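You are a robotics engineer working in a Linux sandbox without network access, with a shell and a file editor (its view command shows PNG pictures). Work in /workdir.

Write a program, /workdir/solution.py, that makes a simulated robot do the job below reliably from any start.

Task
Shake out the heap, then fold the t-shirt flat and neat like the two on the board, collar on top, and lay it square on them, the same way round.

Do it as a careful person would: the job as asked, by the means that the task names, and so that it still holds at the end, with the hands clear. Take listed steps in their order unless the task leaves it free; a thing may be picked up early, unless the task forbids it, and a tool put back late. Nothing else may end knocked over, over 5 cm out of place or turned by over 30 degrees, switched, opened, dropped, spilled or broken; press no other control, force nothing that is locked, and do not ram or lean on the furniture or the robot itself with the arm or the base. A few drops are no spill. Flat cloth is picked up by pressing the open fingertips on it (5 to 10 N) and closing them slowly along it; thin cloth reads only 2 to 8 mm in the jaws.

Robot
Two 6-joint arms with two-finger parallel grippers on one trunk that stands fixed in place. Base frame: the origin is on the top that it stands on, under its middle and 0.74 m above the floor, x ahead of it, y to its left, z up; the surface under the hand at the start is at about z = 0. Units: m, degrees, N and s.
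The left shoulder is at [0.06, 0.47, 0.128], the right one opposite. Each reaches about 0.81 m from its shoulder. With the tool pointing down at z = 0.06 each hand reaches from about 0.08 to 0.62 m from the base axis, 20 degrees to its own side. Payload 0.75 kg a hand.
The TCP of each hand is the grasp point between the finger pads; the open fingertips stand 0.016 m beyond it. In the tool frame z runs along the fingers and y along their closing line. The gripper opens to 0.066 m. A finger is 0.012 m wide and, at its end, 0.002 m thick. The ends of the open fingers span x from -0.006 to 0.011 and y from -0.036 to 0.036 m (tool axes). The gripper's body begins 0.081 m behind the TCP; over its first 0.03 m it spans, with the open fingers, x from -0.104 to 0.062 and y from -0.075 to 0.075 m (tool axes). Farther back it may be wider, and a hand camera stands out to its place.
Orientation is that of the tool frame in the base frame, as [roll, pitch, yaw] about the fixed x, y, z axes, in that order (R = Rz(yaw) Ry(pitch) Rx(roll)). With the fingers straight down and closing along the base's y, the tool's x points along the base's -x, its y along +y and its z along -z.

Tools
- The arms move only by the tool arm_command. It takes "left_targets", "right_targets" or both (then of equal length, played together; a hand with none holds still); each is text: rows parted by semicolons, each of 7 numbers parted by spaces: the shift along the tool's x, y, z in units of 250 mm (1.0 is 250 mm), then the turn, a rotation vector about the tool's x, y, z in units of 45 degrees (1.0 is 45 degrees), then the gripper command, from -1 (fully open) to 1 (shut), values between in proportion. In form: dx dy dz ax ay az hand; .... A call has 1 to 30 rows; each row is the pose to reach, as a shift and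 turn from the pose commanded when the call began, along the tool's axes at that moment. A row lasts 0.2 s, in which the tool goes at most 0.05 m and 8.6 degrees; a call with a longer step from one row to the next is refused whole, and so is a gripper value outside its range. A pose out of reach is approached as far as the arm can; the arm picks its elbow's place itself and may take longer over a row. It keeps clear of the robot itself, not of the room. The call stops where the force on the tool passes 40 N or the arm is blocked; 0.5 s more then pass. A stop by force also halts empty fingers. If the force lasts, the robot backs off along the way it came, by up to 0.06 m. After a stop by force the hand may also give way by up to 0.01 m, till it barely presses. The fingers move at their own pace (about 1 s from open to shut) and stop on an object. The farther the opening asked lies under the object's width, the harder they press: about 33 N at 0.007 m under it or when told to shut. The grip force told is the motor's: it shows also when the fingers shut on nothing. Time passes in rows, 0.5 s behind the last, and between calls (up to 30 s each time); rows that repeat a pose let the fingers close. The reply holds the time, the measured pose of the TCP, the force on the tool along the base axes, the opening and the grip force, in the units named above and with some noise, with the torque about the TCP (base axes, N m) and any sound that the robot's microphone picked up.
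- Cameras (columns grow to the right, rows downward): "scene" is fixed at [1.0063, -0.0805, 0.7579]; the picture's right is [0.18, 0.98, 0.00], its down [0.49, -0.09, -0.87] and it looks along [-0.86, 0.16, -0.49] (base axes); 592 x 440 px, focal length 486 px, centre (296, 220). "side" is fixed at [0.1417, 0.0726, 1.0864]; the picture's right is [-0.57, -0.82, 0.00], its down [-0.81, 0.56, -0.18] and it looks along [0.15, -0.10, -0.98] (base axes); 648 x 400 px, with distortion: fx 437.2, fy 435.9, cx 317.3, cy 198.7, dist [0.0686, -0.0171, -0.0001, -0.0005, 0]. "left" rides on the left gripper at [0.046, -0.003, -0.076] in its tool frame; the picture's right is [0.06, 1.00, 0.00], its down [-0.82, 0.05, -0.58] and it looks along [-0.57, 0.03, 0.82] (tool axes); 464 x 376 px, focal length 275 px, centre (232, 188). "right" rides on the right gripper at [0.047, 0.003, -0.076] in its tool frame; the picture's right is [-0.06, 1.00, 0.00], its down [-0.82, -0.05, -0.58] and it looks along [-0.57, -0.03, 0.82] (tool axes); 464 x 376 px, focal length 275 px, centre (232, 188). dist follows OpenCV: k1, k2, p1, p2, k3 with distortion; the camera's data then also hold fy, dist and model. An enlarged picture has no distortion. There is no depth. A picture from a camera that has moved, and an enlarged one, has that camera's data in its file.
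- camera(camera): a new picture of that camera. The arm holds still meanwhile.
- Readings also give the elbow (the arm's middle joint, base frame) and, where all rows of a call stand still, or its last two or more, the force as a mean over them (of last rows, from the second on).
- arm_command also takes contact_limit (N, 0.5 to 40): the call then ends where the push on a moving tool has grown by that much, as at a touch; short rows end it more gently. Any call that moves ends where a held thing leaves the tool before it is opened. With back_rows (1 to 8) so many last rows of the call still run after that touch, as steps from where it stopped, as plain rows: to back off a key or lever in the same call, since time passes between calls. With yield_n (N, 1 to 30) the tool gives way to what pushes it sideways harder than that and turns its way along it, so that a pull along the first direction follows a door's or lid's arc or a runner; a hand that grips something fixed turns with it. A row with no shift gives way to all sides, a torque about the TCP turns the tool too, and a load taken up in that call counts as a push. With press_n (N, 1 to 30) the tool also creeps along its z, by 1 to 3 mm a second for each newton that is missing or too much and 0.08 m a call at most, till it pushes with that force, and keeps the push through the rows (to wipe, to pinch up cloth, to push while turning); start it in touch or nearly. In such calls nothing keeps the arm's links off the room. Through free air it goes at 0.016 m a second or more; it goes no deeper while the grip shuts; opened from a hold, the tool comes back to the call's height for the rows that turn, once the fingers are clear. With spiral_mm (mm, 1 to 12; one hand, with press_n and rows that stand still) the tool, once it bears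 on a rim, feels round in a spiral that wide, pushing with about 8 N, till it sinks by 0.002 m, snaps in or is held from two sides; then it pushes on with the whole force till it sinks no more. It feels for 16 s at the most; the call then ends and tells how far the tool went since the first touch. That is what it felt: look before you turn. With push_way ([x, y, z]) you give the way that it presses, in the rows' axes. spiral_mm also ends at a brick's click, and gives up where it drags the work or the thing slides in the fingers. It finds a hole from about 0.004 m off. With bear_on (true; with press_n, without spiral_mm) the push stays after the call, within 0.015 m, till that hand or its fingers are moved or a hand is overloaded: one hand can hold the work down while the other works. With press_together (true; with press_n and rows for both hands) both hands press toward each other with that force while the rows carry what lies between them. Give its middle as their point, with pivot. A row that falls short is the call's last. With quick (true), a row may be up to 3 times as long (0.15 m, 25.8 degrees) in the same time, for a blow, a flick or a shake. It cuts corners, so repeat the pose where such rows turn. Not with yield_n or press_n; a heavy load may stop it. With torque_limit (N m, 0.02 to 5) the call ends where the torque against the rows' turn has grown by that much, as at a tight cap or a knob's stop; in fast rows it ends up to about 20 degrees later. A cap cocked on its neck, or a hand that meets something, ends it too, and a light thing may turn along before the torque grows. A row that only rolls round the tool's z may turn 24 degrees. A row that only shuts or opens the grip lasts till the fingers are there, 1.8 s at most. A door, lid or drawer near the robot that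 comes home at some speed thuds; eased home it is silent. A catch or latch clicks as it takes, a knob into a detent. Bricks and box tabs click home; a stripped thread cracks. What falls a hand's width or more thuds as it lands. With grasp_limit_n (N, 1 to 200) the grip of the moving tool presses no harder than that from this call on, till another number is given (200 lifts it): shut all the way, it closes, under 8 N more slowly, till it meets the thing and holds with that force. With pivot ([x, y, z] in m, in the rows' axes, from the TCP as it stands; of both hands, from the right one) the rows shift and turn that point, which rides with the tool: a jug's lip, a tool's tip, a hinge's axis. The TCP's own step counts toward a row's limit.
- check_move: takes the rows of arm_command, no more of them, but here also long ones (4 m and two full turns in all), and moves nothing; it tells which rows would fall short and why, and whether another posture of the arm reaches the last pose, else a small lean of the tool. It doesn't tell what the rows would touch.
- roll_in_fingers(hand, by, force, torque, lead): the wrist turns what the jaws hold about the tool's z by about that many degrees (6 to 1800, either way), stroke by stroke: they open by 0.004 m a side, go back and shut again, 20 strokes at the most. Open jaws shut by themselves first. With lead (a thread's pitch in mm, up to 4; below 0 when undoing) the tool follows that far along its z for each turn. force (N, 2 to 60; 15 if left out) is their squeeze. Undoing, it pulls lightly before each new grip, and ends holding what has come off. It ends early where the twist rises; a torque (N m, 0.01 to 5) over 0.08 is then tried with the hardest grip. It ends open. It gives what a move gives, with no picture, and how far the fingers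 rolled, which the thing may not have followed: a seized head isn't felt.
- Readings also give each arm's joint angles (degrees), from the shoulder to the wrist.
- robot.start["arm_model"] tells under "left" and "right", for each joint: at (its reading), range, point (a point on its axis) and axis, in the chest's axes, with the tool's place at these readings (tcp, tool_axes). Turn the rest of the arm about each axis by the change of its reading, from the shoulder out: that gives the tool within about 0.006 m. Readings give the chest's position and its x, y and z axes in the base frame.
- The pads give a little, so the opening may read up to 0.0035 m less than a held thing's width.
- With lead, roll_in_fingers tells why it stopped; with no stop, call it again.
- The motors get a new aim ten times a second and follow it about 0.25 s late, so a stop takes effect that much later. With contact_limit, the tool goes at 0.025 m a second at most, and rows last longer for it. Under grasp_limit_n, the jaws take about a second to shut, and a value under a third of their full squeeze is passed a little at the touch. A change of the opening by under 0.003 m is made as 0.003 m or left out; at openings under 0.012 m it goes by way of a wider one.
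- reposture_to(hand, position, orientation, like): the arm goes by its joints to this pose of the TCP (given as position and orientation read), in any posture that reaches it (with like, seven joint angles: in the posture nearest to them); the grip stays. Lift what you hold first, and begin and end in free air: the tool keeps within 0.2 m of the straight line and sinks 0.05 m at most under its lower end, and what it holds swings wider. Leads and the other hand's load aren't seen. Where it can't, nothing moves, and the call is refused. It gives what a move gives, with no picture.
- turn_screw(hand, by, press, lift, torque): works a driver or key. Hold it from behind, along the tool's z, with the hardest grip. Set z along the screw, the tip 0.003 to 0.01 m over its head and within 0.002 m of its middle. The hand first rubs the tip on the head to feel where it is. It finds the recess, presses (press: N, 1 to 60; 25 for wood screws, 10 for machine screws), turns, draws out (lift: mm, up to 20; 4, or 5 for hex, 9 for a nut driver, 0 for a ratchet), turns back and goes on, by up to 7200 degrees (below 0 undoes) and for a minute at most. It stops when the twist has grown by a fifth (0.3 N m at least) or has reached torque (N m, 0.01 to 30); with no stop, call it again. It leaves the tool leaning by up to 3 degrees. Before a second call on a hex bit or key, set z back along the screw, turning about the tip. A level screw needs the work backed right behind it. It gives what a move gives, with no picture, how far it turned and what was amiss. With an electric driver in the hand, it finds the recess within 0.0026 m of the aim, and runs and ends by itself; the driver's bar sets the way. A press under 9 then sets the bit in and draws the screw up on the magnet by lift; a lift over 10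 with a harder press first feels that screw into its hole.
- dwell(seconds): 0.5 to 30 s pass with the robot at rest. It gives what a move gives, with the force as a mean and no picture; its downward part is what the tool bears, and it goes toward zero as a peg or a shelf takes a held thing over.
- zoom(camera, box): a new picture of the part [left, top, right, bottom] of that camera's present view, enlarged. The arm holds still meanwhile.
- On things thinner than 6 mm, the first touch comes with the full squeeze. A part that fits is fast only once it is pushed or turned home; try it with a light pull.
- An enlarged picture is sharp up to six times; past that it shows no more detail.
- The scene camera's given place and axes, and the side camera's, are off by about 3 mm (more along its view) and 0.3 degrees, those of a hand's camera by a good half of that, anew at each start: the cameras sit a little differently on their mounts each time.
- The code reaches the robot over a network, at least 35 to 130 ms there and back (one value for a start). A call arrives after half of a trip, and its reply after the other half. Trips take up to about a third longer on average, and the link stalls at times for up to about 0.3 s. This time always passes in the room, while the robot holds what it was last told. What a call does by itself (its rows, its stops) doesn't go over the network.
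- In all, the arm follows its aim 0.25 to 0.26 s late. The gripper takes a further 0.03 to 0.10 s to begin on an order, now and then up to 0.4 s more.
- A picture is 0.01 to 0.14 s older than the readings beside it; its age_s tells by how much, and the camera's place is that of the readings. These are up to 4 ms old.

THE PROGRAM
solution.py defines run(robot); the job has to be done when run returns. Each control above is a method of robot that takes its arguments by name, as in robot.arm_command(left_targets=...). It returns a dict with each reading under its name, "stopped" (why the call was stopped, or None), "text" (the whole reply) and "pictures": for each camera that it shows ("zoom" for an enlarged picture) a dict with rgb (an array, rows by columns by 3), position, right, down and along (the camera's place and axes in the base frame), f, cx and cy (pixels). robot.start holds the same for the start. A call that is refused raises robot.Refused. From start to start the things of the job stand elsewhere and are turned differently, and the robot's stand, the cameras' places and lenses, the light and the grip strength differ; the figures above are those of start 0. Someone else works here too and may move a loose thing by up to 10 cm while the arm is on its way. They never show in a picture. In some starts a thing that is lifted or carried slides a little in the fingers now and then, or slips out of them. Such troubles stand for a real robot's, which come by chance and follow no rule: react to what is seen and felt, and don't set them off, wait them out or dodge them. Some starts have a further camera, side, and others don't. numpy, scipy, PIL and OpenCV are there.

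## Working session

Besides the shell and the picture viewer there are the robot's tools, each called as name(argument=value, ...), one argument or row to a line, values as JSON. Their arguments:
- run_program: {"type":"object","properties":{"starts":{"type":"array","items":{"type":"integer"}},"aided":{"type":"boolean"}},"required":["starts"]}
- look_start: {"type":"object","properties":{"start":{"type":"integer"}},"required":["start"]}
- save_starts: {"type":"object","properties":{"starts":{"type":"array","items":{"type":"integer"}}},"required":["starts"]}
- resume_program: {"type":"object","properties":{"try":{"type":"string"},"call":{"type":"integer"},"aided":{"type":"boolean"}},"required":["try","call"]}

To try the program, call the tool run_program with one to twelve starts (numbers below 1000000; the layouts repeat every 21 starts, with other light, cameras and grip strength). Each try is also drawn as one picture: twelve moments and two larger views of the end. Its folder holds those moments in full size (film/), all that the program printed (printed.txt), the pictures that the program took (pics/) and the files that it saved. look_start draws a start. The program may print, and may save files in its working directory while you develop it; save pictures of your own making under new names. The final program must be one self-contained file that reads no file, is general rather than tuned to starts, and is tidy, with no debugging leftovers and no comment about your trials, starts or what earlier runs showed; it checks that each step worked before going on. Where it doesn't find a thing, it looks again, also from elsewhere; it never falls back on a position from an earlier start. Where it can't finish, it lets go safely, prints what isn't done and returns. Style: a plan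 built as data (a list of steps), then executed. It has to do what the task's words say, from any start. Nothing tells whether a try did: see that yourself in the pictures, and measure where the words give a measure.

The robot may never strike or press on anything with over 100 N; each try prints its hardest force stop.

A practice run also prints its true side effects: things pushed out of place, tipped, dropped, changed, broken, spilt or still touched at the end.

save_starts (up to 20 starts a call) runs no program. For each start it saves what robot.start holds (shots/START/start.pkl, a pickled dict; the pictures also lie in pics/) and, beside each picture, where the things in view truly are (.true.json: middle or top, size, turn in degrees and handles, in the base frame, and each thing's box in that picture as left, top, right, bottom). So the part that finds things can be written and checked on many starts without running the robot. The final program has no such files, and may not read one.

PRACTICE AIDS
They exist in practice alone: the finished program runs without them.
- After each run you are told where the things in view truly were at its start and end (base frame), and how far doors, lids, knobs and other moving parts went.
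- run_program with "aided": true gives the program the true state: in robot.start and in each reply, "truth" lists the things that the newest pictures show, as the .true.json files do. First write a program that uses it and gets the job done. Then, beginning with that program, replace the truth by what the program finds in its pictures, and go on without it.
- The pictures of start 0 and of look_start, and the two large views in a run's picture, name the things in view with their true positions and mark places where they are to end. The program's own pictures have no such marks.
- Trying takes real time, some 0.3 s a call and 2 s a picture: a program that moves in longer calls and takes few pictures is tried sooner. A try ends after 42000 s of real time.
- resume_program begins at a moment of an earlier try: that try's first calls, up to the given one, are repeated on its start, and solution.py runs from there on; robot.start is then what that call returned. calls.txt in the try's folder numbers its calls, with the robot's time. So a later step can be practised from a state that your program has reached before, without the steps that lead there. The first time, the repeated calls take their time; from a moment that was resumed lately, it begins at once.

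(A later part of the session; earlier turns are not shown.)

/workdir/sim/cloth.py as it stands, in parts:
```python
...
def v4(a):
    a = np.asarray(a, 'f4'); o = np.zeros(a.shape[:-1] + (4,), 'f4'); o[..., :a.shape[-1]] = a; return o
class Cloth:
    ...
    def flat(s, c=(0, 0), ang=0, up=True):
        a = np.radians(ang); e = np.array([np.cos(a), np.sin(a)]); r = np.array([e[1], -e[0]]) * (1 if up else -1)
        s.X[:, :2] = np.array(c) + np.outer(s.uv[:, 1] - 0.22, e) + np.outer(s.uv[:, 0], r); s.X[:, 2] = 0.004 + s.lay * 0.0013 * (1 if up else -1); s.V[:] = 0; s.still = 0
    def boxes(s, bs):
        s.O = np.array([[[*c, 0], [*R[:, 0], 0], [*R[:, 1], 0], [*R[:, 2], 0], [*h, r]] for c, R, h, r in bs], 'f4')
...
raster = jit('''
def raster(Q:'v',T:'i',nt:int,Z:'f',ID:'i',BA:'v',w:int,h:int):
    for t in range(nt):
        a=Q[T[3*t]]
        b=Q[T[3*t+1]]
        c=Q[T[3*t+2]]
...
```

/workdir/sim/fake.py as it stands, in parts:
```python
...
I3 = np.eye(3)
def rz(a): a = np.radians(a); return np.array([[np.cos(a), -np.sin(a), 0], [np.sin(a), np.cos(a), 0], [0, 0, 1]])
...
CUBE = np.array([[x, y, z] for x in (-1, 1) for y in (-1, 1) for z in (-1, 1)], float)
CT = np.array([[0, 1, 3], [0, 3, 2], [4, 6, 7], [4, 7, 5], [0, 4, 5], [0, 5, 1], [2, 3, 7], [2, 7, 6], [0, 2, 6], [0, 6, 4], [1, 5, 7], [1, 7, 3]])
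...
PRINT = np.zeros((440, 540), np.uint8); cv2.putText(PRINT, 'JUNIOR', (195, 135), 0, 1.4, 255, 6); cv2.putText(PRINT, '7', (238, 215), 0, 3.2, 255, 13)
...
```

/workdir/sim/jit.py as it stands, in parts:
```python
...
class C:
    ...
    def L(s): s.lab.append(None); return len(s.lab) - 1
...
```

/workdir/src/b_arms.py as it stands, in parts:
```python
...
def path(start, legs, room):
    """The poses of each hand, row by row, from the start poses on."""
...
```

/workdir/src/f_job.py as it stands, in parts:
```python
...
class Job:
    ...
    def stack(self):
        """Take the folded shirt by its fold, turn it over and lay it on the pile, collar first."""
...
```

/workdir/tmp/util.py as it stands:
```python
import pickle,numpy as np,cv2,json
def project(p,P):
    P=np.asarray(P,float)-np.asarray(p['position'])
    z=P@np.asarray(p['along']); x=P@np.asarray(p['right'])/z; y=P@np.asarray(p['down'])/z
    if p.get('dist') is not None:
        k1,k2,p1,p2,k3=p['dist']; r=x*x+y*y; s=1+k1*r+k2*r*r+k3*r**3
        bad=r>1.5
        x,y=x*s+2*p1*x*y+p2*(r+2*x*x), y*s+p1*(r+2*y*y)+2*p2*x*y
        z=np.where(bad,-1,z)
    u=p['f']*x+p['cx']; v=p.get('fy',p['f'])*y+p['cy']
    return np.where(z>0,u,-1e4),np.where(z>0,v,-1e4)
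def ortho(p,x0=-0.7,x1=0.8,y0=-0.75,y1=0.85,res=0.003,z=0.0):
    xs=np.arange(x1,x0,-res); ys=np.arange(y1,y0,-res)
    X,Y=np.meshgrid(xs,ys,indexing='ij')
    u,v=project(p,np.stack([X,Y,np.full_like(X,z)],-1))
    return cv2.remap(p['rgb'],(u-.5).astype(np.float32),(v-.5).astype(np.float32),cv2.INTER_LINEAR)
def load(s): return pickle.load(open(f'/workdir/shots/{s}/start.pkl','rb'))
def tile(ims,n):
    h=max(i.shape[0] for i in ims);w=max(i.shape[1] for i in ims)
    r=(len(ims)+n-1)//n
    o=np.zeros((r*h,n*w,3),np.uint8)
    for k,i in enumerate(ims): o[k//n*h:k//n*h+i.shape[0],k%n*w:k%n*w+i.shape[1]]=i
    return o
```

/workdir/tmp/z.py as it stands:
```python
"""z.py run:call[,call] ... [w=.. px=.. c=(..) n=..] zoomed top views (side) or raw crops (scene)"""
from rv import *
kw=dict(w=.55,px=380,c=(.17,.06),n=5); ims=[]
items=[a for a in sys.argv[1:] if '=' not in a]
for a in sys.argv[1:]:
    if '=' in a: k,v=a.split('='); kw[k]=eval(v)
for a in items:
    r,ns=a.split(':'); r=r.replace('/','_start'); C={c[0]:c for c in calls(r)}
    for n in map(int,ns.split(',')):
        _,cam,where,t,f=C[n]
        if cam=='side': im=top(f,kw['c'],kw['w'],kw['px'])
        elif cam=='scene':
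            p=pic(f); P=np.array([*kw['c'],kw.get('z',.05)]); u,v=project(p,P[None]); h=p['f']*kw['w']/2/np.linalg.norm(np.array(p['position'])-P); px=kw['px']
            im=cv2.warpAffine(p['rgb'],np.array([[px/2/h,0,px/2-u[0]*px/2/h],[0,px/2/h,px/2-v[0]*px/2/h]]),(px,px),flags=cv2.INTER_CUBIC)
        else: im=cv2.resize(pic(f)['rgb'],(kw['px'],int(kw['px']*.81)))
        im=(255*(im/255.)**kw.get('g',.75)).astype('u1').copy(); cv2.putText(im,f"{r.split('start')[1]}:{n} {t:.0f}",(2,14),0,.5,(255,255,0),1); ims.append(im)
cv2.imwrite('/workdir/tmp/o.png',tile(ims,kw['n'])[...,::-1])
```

```bash
cd /workdir
cd sim; cat > lab.py <<'E'
import os,sys,time
os.environ['OPENBLAS_NUM_THREADS']='1'
sys.path[:0]=['/workdir/sim','/workdir/tmp']
import numpy as np,cv2
cv2.setNumThreads(1)
from cloth import Cloth,raster,v4
from fake import rz,CUBE,CT,PRINT,I3
from util import tile
from scipy.spatial.transform import Rotation as Rot
def hd(a): return np.array([np.cos(np.radians(a)),np.sin(np.radians(a)),0])
Zv=np.array([0,0,1.])
class Lab:
    def __init__(s,Lg=.02,h=.015,mu=.5,mug=.5,th=.002,shear=.25,comp=.05,pile=None,furn=False):
        s.c=Cloth(h,True,bend=Lg**3*9.81/(.3*h**4)*1e-6,mu=mu,mug=mug,th=th,shear=shear,comp=comp); s.g={}; s.t=0; s.ims=[]; s.pile=None
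        s.B=[(np.array([0,0,-.05]),I3,(2,2,.05),0)]
        if furn: s.B+=[(np.array([0,0,.04]),I3,(0,0,.04),.042),(np.array([.06,.47,0]),I3,(.075,.075,.0),.022)]
        if pile is not None: s.set_pile(*pile)
        s.c.boxes(s.B)
    def set_pile(s,x,y,a):
        s.pile=np.array([x,y,0]); s.pa=a; s.Rp=rz(a-90); s.B+=[(s.pile,s.Rp,(.12,.145,.01),0),(s.pile+[0,0,.01],s.Rp,(.0995,.114,.032),.008)]; s.c.boxes(s.B)
    def settle(s,T=.5):
        s.c.still=0
        for i in range(int(T/.02)): s.step()
    def step(s):
        if s.g: s.c.step(np.concatenate([g['i'] for g in s.g.values()]),np.vstack([g['p']+g['L']@g['R'].T for g in s.g.values()]))
        else: s.c.step()
        s.t+=.02
    def grip(s,k,p,line=None,r=.011):
        X=s.c.X[:,:3]; d=X[:,:2]-np.array(p)[:2]; q=np.hypot(*d.T); i=np.where(q<max(r,q.min()+.002))[0]
        p=np.array([p[0],p[1],X[i,2].mean()]); s.g[k]=dict(i=i,p=p,L=X[i]-p,R=I3); return p
    def free(s,*ks):
        for k in ks or list(s.g): del s.g[k]
        s.c.still=0
    def go(s,P,v=.2,R={},T=None,snap=0):
        p0={k:s.g[k]['p'].copy() for k in P}; R0={k:s.g[k]['R'] for k in R}; T=T or max(np.linalg.norm(np.array(P[k])-p0[k]) for k in P)/v; n=max(1,int(round(T/.02)))
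        for j in range(1,n+1):
            for k in P: s.g[k]['p']=p0[k]+(np.array(P[k])-p0[k])*j/n
            for k in R: s.g[k]['R']=Rot.from_rotvec(Rot.from_matrix(R[k]@R0[k].T).as_rotvec()*j/n).as_matrix()@R0[k]
            s.step()
    def render(s,p,at,w,n,up=(0,0,1)):
        c=s.c; p=np.array(p,float); al=np.array(at)-p; D0=np.linalg.norm(al); al/=D0; ri=np.cross(al,up); ri/=np.linalg.norm(ri); M=np.stack([ri,np.cross(al,ri),al],1); f=n*D0/w
        V=[c.X[:,:3]]; T=[c.T]; C=[np.tile([165.,62,78],(len(c.T),1))]; m=c.n
        for k,b in enumerate(s.B):
            hh=np.array(b[2])+b[3]; hh[:2]=np.minimum(hh[:2],.7); V.append(b[0]+(CUBE*hh)@b[1].T); T.append(CT+m); m+=8; C.append(np.tile((170,170,170) if k==0 else (90,110,150) if k==len(s.B)-1 and s.pile is not None else (80,80,80),(12,1)))
        V=np.vstack(V); T=np.ascontiguousarray(np.vstack(T),'i4'); C=np.vstack(C); Q=(V-p)@M; z=np.where(Q[:,2]>.01,1/np.maximum(Q[:,2],.01),-1)
        Z=np.zeros(n*n,'f4'); ID=-np.ones(n*n,'i4'); BA=np.zeros((n*n,4),'f4'); raster(v4(np.stack([Q[:,0]*z*f+n/2,Q[:,1]*z*f+n/2,z],1)),T,len(T),Z,ID,BA,n,n)
        N=np.cross(V[T[:,1]]-V[T[:,0]],V[T[:,2]]-V[T[:,0]]); N/=np.linalg.norm(N,axis=1)[:,None]+1e-12; face=((p-V[T[:,0]])*N).sum(1)>0
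        sh=.45+.55*abs(N@[.45,.3,.84]); im=np.vstack([C*sh[:,None],[38,38,40]]).astype('f4')[ID]
        i=np.where((ID>=0)&(ID<len(c.T)))[0]; t=ID[i]; uv=(c.uv[c.T[t]]*BA[i,:3,None]).sum(1); ok=(c.tside[t]==0)&face[t]
        v=PRINT[np.clip((.44-uv[:,1])*1000,0,439).astype(int),np.clip(uv[:,0]*1000+270,0,539).astype(int)]*ok
        im[i]=np.where(v[:,None]>128,225*sh[t][:,None],im[i]*np.where(v>30,.8,1)[:,None]); im[i[~face[t]],2]+=50
        D=np.where(Z>0,1/np.maximum(Z,1e-3),9).reshape(n,n).astype('f4'); ao=np.clip((D-cv2.GaussianBlur(D,(0,0),max(1,.006*n/w)))*60,0,.35)
        return (im.reshape(n,n,3)*(1-ao[...,None])).clip(0,255).astype('u1')
    def snap(s,tag='',w=.55,az=None,el=20,n=200,at=None):
        X=s.c.X[:,:3]; at=(X.min(0)+X.max(0))/2 if at is None else at
        a=s.render(at+4*Zv,at,w,n,(1,0,0)) if az is None else s.render(at+3*(hd(az)*np.cos(np.radians(el))+Zv*np.sin(np.radians(el))),at,w,n)
        cv2.putText(a,f'{tag} {s.t:.1f}',(2,11),0,.38,(255,255,0),1); s.ims.append(a)
    def measure(s,o,a):
        c=s.c; q=(c.X[:,:3]-o)@rz(a-90); m=np.zeros((500,500),'u1')
        for t in (q[c.T][...,:2]*1000+250).astype('i4'): cv2.fillConvexPoly(m,t,1)
        P=np.argwhere(m)[:,::-1]/1000-.25; (cx,cy),(w,h),an=cv2.minAreaRect(P.astype('f4')); 
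        if abs((an+90)%180-90)>45: w,h=h,w
        lo,hi=q.min(0),q.max(0)
        return f'rect {w:.3f}x{h:.3f} turn {(an+45)%90-45:.0f} fill {m.sum()/1e6/w/h:.2f} edges {np.round(np.array([-lo[0]-.1075,hi[0]-.1075,-lo[1]-.122,hi[1]-.122])*1000).astype(int)} neck {q[c.key[4],:2].round(3)} top {hi[2]:.3f}'
def pool(fn,jobs,out='o'):
    from multiprocessing import Pool
    with Pool(2) as p: res=p.map(fn,jobs,1)
    n=max(len(x[1]) for x in res); ims=[]
    for t,a in res: print(t); ims+=a+[np.zeros((1,1,3),'u1')]*(n-len(a))
    cv2.imwrite(f'/workdir/tmp/{out}.png',tile(ims,n)[...,::-1])
E
cat > l1.py <<'E'
from lab import *
def zlay(L,W=.105,run=.04):
    """shirt flat face up at origin, collar +y; grips on line x=+W"""
    a=L.grip('a',[W,.195]); b=L.grip('b',[W,-.212]); D=np.linalg.norm(a-b)+.004
    P=lambda x,z:{'a':[x,a[1]+.002,z],'b':[x,b[1]-.002,z]}
    L.go(P(0,.25),.3); L.go(P(0,.42),.3); L.settle(.4); L.snap('hang',az=200)
    L.go(P(.065+run,.40),.15); L.go(P(.065+run,.365),.1); L.settle(.2)
    L.go(P(-W,2*W+.005),.15); L.snap('turn',az=260)
    Rr=lambda d:{k:Rot.from_euler('y',d,degrees=True).as_matrix() for k in 'ab'}
    L.go(P(0,W*1.3),.15,Rr(30)); L.snap('mid',az=260); L.go(P(W,.015),.15,Rr(70)); L.free(); L.settle(.5); L.snap('strip'); 
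def across(L,W=.105,t=-.012):
    X=L.c.X; m=abs(X[:,1]-t)<.01; x0,x1=X[m,0].min()+.012,X[m,0].max()-.012
    a=L.grip('a',[x0,t]); b=L.grip('b',[x1,t])
    P=lambda y,z:{'a':[x0-.002,y,z],'b':[x1+.002,y,z]}
    L.go(P(t,.27),.2); L.settle(.4); L.snap('hang2',az=60)
    Rr=lambda d:{k:Rot.from_euler('x',d,degrees=True).as_matrix() for k in 'ab'}
    L.go(P(.15,.25),.15); L.go(P(0,.11),.15,Rr(35)); L.snap('mid2',az=10); L.go(P(-.122,.02),.15,Rr(70)); L.settle(.2); L.snap('bundle',w=.4)
def one(k):
    t0=time.time(); L=Lab(**k); L.c.flat((0,0),90,True); L.settle(.3); zlay(L); across(L); np.save(f"/workdir/sim/b_{k['Lg']}.npy",L.c.X); L.free(); L.settle(.5); L.snap('free',w=.4); L.snap('free',w=.4,az=40,el=30)
    return f'{k} wall={time.time()-t0:.0f} t={L.t:.0f} {L.measure(np.zeros(3),90)}',L.ims
if __name__=='__main__': pool(one,[dict(Lg=.013),dict(Lg=.02),dict(Lg=.03),dict(Lg=.016,mu=.8,mug=.3)])
E
time python l1.py
```

```text
{'Lg': 0.013} wall=15 t=14 rect 0.299x0.232 turn 0 fill 0.77 edges [ 39  45   3 -14] neck [-0.014  0.088] top 0.030
{'Lg': 0.02} wall=13 t=13 rect 0.297x0.237 turn -0 fill 0.78 edges [ 30  52  14 -19] neck [-0.009  0.087] top 0.029
{'Lg': 0.03} wall=12 t=13 rect 0.327x0.248 turn -3 fill 0.81 edges [ 60  49  17 -10] neck [-0.01   0.093] top 0.031
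{'Lg': 0.016, 'mu': 0.8, 'mug': 0.3} wall=14 t=14 rect 0.335x0.239 turn -6 fill 0.72 edges [ 52  66  15 -16] neck [-0.014  0.081] top 0.024
real	0m29.040s
user	0m54.230s
sys	0m0.136s
```

```bash
cd /workdir; ls; wc -l src/*.py sim/*.py dev/*.py
```

```text
dev
hist
pics
runs
shots
sim
solution.py
src
start0
tmp
   142 src/a_base.py
   208 src/b_arms.py
   137 src/c_eyes.py
   147 src/d_shape.py
   175 src/e_hands.py
   304 src/f_job.py
   353 sim/cloth.py
   269 sim/fake.py
    99 sim/h.py
   174 sim/jit.py
    21 sim/l1.py
    70 sim/lab.py
    18 sim/mkheap.py
    18 sim/mkheap1.py
    26 sim/t1.py
     7 sim/t2.py
    30 sim/t3.py
     8 sim/whole.py
    12 dev/build.py
    28 dev/dry.py
    18 dev/e1.py
    27 dev/e2.py
    82 dev/e3.py
    50 dev/e4.py
   157 dev/lib0.py
    82 dev/shim.py
  2662 total
```

View /workdir/tmp/o.png

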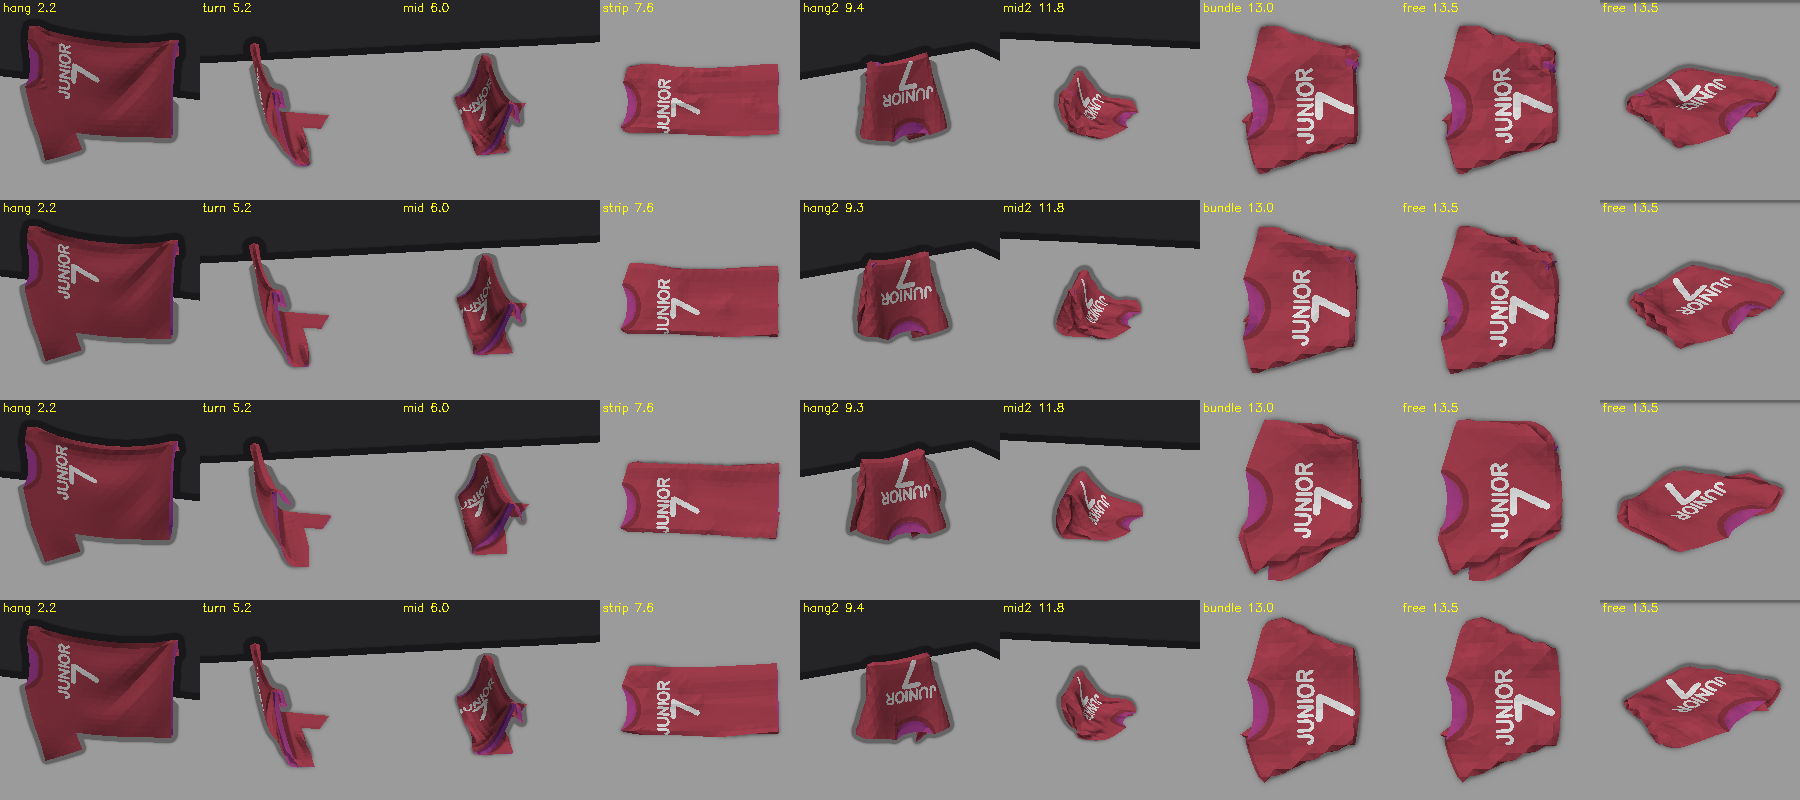

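```bash
cd /workdir; cat sim/lab.py sim/l1.py; cat src/a_base.py
```

```text
import os,sys,time
os.environ['OPENBLAS_NUM_THREADS']='1'
sys.path[:0]=['/workdir/sim','/workdir/tmp']
import numpy as np,cv2
cv2.setNumThreads(1)
from cloth import Cloth,raster,v4
from fake import rz,CUBE,CT,PRINT,I3
from util import tile
from scipy.spatial.transform import Rotation as Rot
def hd(a): return np.array([np.cos(np.radians(a)),np.sin(np.radians(a)),0])
Zv=np.array([0,0,1.])
class Lab:
    def __init__(s,Lg=.02,h=.015,mu=.5,mug=.5,th=.002,shear=.25,comp=.05,pile=None,furn=False):
        s.c=Cloth(h,True,bend=Lg**3*9.81/(.3*h**4)*1e-6,mu=mu,mug=mug,th=th,shear=shear,comp=comp); s.g={}; s.t=0; s.ims=[]; s.pile=None
        s.B=[(np.array([0,0,-.05]),I3,(2,2,.05),0)]
        if furn: s.B+=[(np.array([0,0,.04]),I3,(0,0,.04),.042),(np.array([.06,.47,0]),I3,(.075,.075,.0),.022)]
        if pile is not None: s.set_pile(*pile)
        s.c.boxes(s.B)
    def set_pile(s,x,y,a):
        s.pile=np.array([x,y,0]); s.pa=a; s.Rp=rz(a-90); s.B+=[(s.pile,s.Rp,(.12,.145,.01),0),(s.pile+[0,0,.01],s.Rp,(.0995,.114,.032),.008)]; s.c.boxes(s.B)
    def settle(s,T=.5):
        s.c.still=0
        for i in range(int(T/.02)): s.step()
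    def step(s):
        if s.g: s.c.step(np.concatenate([g['i'] for g in s.g.values()]),np.vstack([g['p']+g['L']@g['R'].T for g in s.g.values()]))
        else: s.c.step()
        s.t+=.02
    def grip(s,k,p,line=None,r=.011):
        X=s.c.X[:,:3]; d=X[:,:2]-np.array(p)[:2]; q=np.hypot(*d.T); i=np.where(q<max(r,q.min()+.002))[0]
        p=np.array([p[0],p[1],X[i,2].mean()]); s.g[k]=dict(i=i,p=p,L=X[i]-p,R=I3); return p
    def free(s,*ks):
        for k in ks or list(s.g): del s.g[k]
        s.c.still=0
    def go(s,P,v=.2,R={},T=None,snap=0):
        p0={k:s.g[k]['p'].copy() for k in P}; R0={k:s.g[k]['R'] for k in R}; T=T or max(np.linalg.norm(np.array(P[k])-p0[k]) for k in P)/v; n=max(1,int(round(T/.02)))
        for j in range(1,n+1):
            for k in P: s.g[k]['p']=p0[k]+(np.array(P[k])-p0[k])*j/n
            for k in R: s.g[k]['R']=Rot.from_rotvec(Rot.from_matrix(R[k]@R0[k].T).as_rotvec()*j/n).as_matrix()@R0[k]
            s.step()
    def render(s,p,at,w,n,up=(0,0,1)):
        c=s.c; p=np.array(p,float); al=np.array(at)-p; D0=np.linalg.norm(al); al/=D0; ri=np.cross(al,up); ri/=np.linalg.norm(ri); M=np.stack([ri,np.cross(al,ri),al],1); f=n*D0/w
        V=[c.X[:,:3]]; T=[c.T]; C=[np.tile([165.,62,78],(len(c.T),1))]; m=c.n
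        for k,b in enumerate(s.B):
            hh=np.array(b[2])+b[3]; hh[:2]=np.minimum(hh[:2],.7); V.append(b[0]+(CUBE*hh)@b[1].T); T.append(CT+m); m+=8; C.append(np.tile((170,170,170) if k==0 else (90,110,150) if k==len(s.B)-1 and s.pile is not None else (80,80,80),(12,1)))
        V=np.vstack(V); T=np.ascontiguousarray(np.vstack(T),'i4'); C=np.vstack(C); Q=(V-p)@M; z=np.where(Q[:,2]>.01,1/np.maximum(Q[:,2],.01),-1)
        Z=np.zeros(n*n,'f4'); ID=-np.ones(n*n,'i4'); BA=np.zeros((n*n,4),'f4'); raster(v4(np.stack([Q[:,0]*z*f+n/2,Q[:,1]*z*f+n/2,z],1)),T,len(T),Z,ID,BA,n,n)
        N=np.cross(V[T[:,1]]-V[T[:,0]],V[T[:,2]]-V[T[:,0]]); N/=np.linalg.norm(N,axis=1)[:,None]+1e-12; face=((p-V[T[:,0]])*N).sum(1)>0
        sh=.45+.55*abs(N@[.45,.3,.84]); im=np.vstack([C*sh[:,None],[38,38,40]]).astype('f4')[ID]
        i=np.where((ID>=0)&(ID<len(c.T)))[0]; t=ID[i]; uv=(c.uv[c.T[t]]*BA[i,:3,None]).sum(1); ok=(c.tside[t]==0)&face[t]
        v=PRINT[np.clip((.44-uv[:,1])*1000,0,439).astype(int),np.clip(uv[:,0]*1000+270,0,539).astype(int)]*ok
        im[i]=np.where(v[:,None]>128,225*sh[t][:,None],im[i]*np.where(v>30,.8,1)[:,None]); im[i[~face[t]],2]+=50
        D=np.where(Z>0,1/np.maximum(Z,1e-3),9).reshape(n,n).astype('f4'); ao=np.clip((D-cv2.GaussianBlur(D,(0,0),max(1,.006*n/w)))*60,0,.35)
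        return (im.reshape(n,n,3)*(1-ao[...,None])).clip(0,255).astype('u1')
    def snap(s,tag='',w=.55,az=None,el=20,n=200,at=None):
        X=s.c.X[:,:3]; at=(X.min(0)+X.max(0))/2 if at is None else at
        a=s.render(at+4*Zv,at,w,n,(1,0,0)) if az is None else s.render(at+3*(hd(az)*np.cos(np.radians(el))+Zv*np.sin(np.radians(el))),at,w,n)
        cv2.putText(a,f'{tag} {s.t:.1f}',(2,11),0,.38,(255,255,0),1); s.ims.append(a)
    def measure(s,o,a):
        c=s.c; q=(c.X[:,:3]-o)@rz(a-90); m=np.zeros((500,500),'u1')
        for t in (q[c.T][...,:2]*1000+250).astype('i4'): cv2.fillConvexPoly(m,t,1)
        P=np.argwhere(m)[:,::-1]/1000-.25; (cx,cy),(w,h),an=cv2.minAreaRect(P.astype('f4')); 
        if abs((an+90)%180-90)>45: w,h=h,w
        lo,hi=q.min(0),q.max(0)
        return f'rect {w:.3f}x{h:.3f} turn {(an+45)%90-45:.0f} fill {m.sum()/1e6/w/h:.2f} edges {np.round(np.array([-lo[0]-.1075,hi[0]-.1075,-lo[1]-.122,hi[1]-.122])*1000).astype(int)} neck {q[c.key[4],:2].round(3)} top {hi[2]:.3f}'
def pool(fn,jobs,out='o'):
    from multiprocessing import Pool
    with Pool(2) as p: res=p.map(fn,jobs,1)
    n=max(len(x[1]) for x in res); ims=[]
    for t,a in res: print(t); ims+=a+[np.zeros((1,1,3),'u1')]*(n-len(a))
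    cv2.imwrite(f'/workdir/tmp/{out}.png',tile(ims,n)[...,::-1])
from lab import *
def zlay(L,W=.105,run=.04):
    """shirt flat face up at origin, collar +y; grips on line x=+W"""
    a=L.grip('a',[W,.195]); b=L.grip('b',[W,-.212]); D=np.linalg.norm(a-b)+.004
    P=lambda x,z:{'a':[x,a[1]+.002,z],'b':[x,b[1]-.002,z]}
    L.go(P(0,.25),.3); L.go(P(0,.42),.3); L.settle(.4); L.snap('hang',az=200)
    L.go(P(.065+run,.40),.15); L.go(P(.065+run,.365),.1); L.settle(.2)
    L.go(P(-W,2*W+.005),.15); L.snap('turn',az=260)
    Rr=lambda d:{k:Rot.from_euler('y',d,degrees=True).as_matrix() for k in 'ab'}
    L.go(P(0,W*1.3),.15,Rr(30)); L.snap('mid',az=260); L.go(P(W,.015),.15,Rr(70)); L.free(); L.settle(.5); L.snap('strip'); 
def across(L,W=.105,t=-.012):
    X=L.c.X; m=abs(X[:,1]-t)<.01; x0,x1=X[m,0].min()+.012,X[m,0].max()-.012
    a=L.grip('a',[x0,t]); b=L.grip('b',[x1,t])
    P=lambda y,z:{'a':[x0-.002,y,z],'b':[x1+.002,y,z]}
    L.go(P(t,.27),.2); L.settle(.4); L.snap('hang2',az=60)
    Rr=lambda d:{k:Rot.from_euler('x',d,degrees=True).as_matrix() for k in 'ab'}
    L.go(P(.15,.25),.15); L.go(P(0,.11),.15,Rr(35)); L.snap('mid2',az=10); L.go(P(-.122,.02),.15,Rr(70)); L.settle(.2); L.snap('bundle',w=.4)
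def one(k):
    t0=time.time(); L=Lab(**k); L.c.flat((0,0),90,True); L.settle(.3); zlay(L); across(L); np.save(f"/workdir/sim/b_{k['Lg']}.npy",L.c.X); L.free(); L.settle(.5); L.snap('free',w=.4); L.snap('free',w=.4,az=40,el=30)
    return f'{k} wall={time.time()-t0:.0f} t={L.t:.0f} {L.measure(np.zeros(3),90)}',L.ims
if __name__=='__main__': pool(one,[dict(Lg=.013),dict(Lg=.02),dict(Lg=.03),dict(Lg=.016,mu=.8,mug=.3)])
"""Shake out a heaped T-shirt, fold it and lay it on the pile of folded ones.

Lengths are in metres and angles in degrees, in the robot's base frame. A place on the shirt
is given as (s, t) from its middle: t runs toward the collar, s to the right of that, seen from above.
"""
import contextlib
import functools
import itertools

import cv2
import numpy as np
from scipy import ndimage, optimize
from scipy.spatial.transform import Rotation

# The robot.
HANDS = ('left', 'right')
SHOULDER = {'left': np.array([0.06, 0.47, 0.128]), 'right': np.array([0.06, -0.47, 0.128])}
UPPER_ARM, FOREARM, HAND, FINGERTIP = 0.3058, 0.3, 0.2, 0.016
JAWS, EMPTY_JAWS, ROW_TIME = 0.066, 0.0004, 0.2
CLUTTER = 0.095  # nothing on the table stands higher
MAST = [((0, 0, 0), (0, 0, 0.05), 0.05), ((0, 0, 0.08), (-0.16, 0, 0.58), 0.032), ((-0.135, -0.04, 0.67), (-0.135, 0, 0.67), 0.075)]
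HAND_BALLS = np.array([(0, -0.018, -0.01, 0.012), (0, 0.018, -0.01, 0.012), (0, -0.035, -0.056, 0.02), (0, 0.035, -0.056, 0.02),
                       (0, -0.05, -0.115, 0.028), (0, 0.05, -0.115, 0.028), (-0.077, 0, -0.115, 0.03), (0.04, 0, -0.11, 0.024),
                       (0, 0, -0.165, 0.04), (0, 0, -0.216, 0.035)])

# The shirt: half of its body, one sleeve, and the folded ones on the pile.
SIDE, HEM, COLLAR = 0.168, -0.22, 0.22
BODY = np.array([(0, HEM), (SIDE, HEM), (SIDE, 0.185), (0.054, COLLAR), (0, 0.2)])
SLEEVE = np.array([(SIDE, 0.06), (0.212, 0.035), (0.265, 0.135), (SIDE, 0.185)])
ARMHOLE = np.array([0.15, 0.125])
FOLDED, PILE_TOP = np.array([0.215, 0.244]), 0.05
INSET, PINCH = 0.02, 0.036  # a corner is pinched this far inside, from this opening

# The map of the table: rows run along x, columns along y.
CELL, ORIGIN, CELLS = 0.0025, np.array([-0.58, -0.52]), 480
GRID = ORIGIN + CELL * np.stack(np.mgrid[:CELLS, :CELLS], -1)


class Trouble(Exception):
    """A step did not work as planned."""


class Miss(Trouble):
    """A step did not get hold of the shirt, and can simply be begun again."""


def unit(v):
    return np.asarray(v, float) / (np.linalg.norm(v, axis=-1, keepdims=True) + 1e-12)


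def heading(angle):
    return np.stack([np.cos(np.radians(angle)), np.sin(np.radians(angle))], -1)


def bearing(v):
    v = np.asarray(v)
    return np.degrees(np.arctan2(v[..., 1], v[..., 0]))


def wrap(angle, period=360):
    return (angle + period / 2) % period - period / 2


def distance(a, b):
    return np.linalg.norm(np.asarray(a) - b, axis=-1)


def raised(xy, z):
    xy = np.asarray(xy, float)
    return np.concatenate([xy, np.zeros_like(xy[..., :1]) + np.asarray(z)[..., None]], -1)


def from_segment(points, a, b):
    a, along = np.asarray(a, float), np.subtract(b, a)
    share = np.clip((points - a) @ along / (along @ along + 1e-12), 0, 1)
    return distance(points, a + share[..., None] * along)


def lookup(field, xy):
    cell = np.clip(np.rint((np.asarray(xy)[..., :2] - ORIGIN) / CELL).astype(int), 0, CELLS - 1)
    return field[cell[..., 0], cell[..., 1]]


def painted(polygon):
    cells = np.rint((np.asarray(polygon)[:, ::-1] - ORIGIN[::-1]) / CELL * 16).astype(np.int32)
    return cv2.fillPoly(np.zeros((CELLS, CELLS), np.uint8), [cells], 1, shift=4) > 0


def depth_in(mask):
    """Distance from the mask's border: positive inside, negative outside."""
    inside, outside = (cv2.distanceTransform(m.astype(np.uint8), cv2.DIST_L2, 5) for m in (mask, ~mask))
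    return np.clip(np.where(mask, inside - 0.5, 0.5 - outside) * CELL, -9, 9)


def grown(mask, by):
    return depth_in(mask) > -by


def largest(mask, weight=None):
    labels, count = ndimage.label(mask)
    if not count:
        return mask
    return labels == 1 + np.argmax(ndimage.sum(mask if weight is None else weight, labels, range(1, count + 1)))


def hull(mask):
    return painted(cv2.convexHull(GRID[mask].astype(np.float32))[:, 0]) if mask.any() else mask


def area(mask):
    return mask.sum() * CELL ** 2


class Frame:
    """Places (s, t) on the table: t runs from the origin in the direction of the angle, s to the right of it."""

    def __init__(self, origin, angle):
        self.origin, self.angle = np.array(origin, float), angle
        self.axes = heading(np.array([angle - 90, angle]))

    def place(self, local):
        return self.origin + np.asarray(local) @ self.axes

    def local(self, place):
        return (np.asarray(place) - self.origin) @ self.axes.T


def lattice(half_s, half_t, step):
    s, t = (np.linspace(-half, half, 2 * int(round(half / step)) + 1) for half in (half_s, half_t))
    return np.stack(np.meshgrid(s, t), -1).reshape(-1, 2)


def best_frame(rate, middle, angles, reach, step):
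    """The best of the frames near a place, and its rating. rate is given a map from local places to rows of places."""
    origins, best = middle + lattice(reach, reach, step), (-np.inf, None)
    for angle in angles:
        ratings = rate(lambda local: origins[:, None] + Frame((0, 0), angle).place(np.reshape(local, (-1, 2))))
        if ratings.max() > best[0]:
            best = ratings.max(), Frame(origins[ratings.argmax()], angle)
    return best[1], best[0]
```

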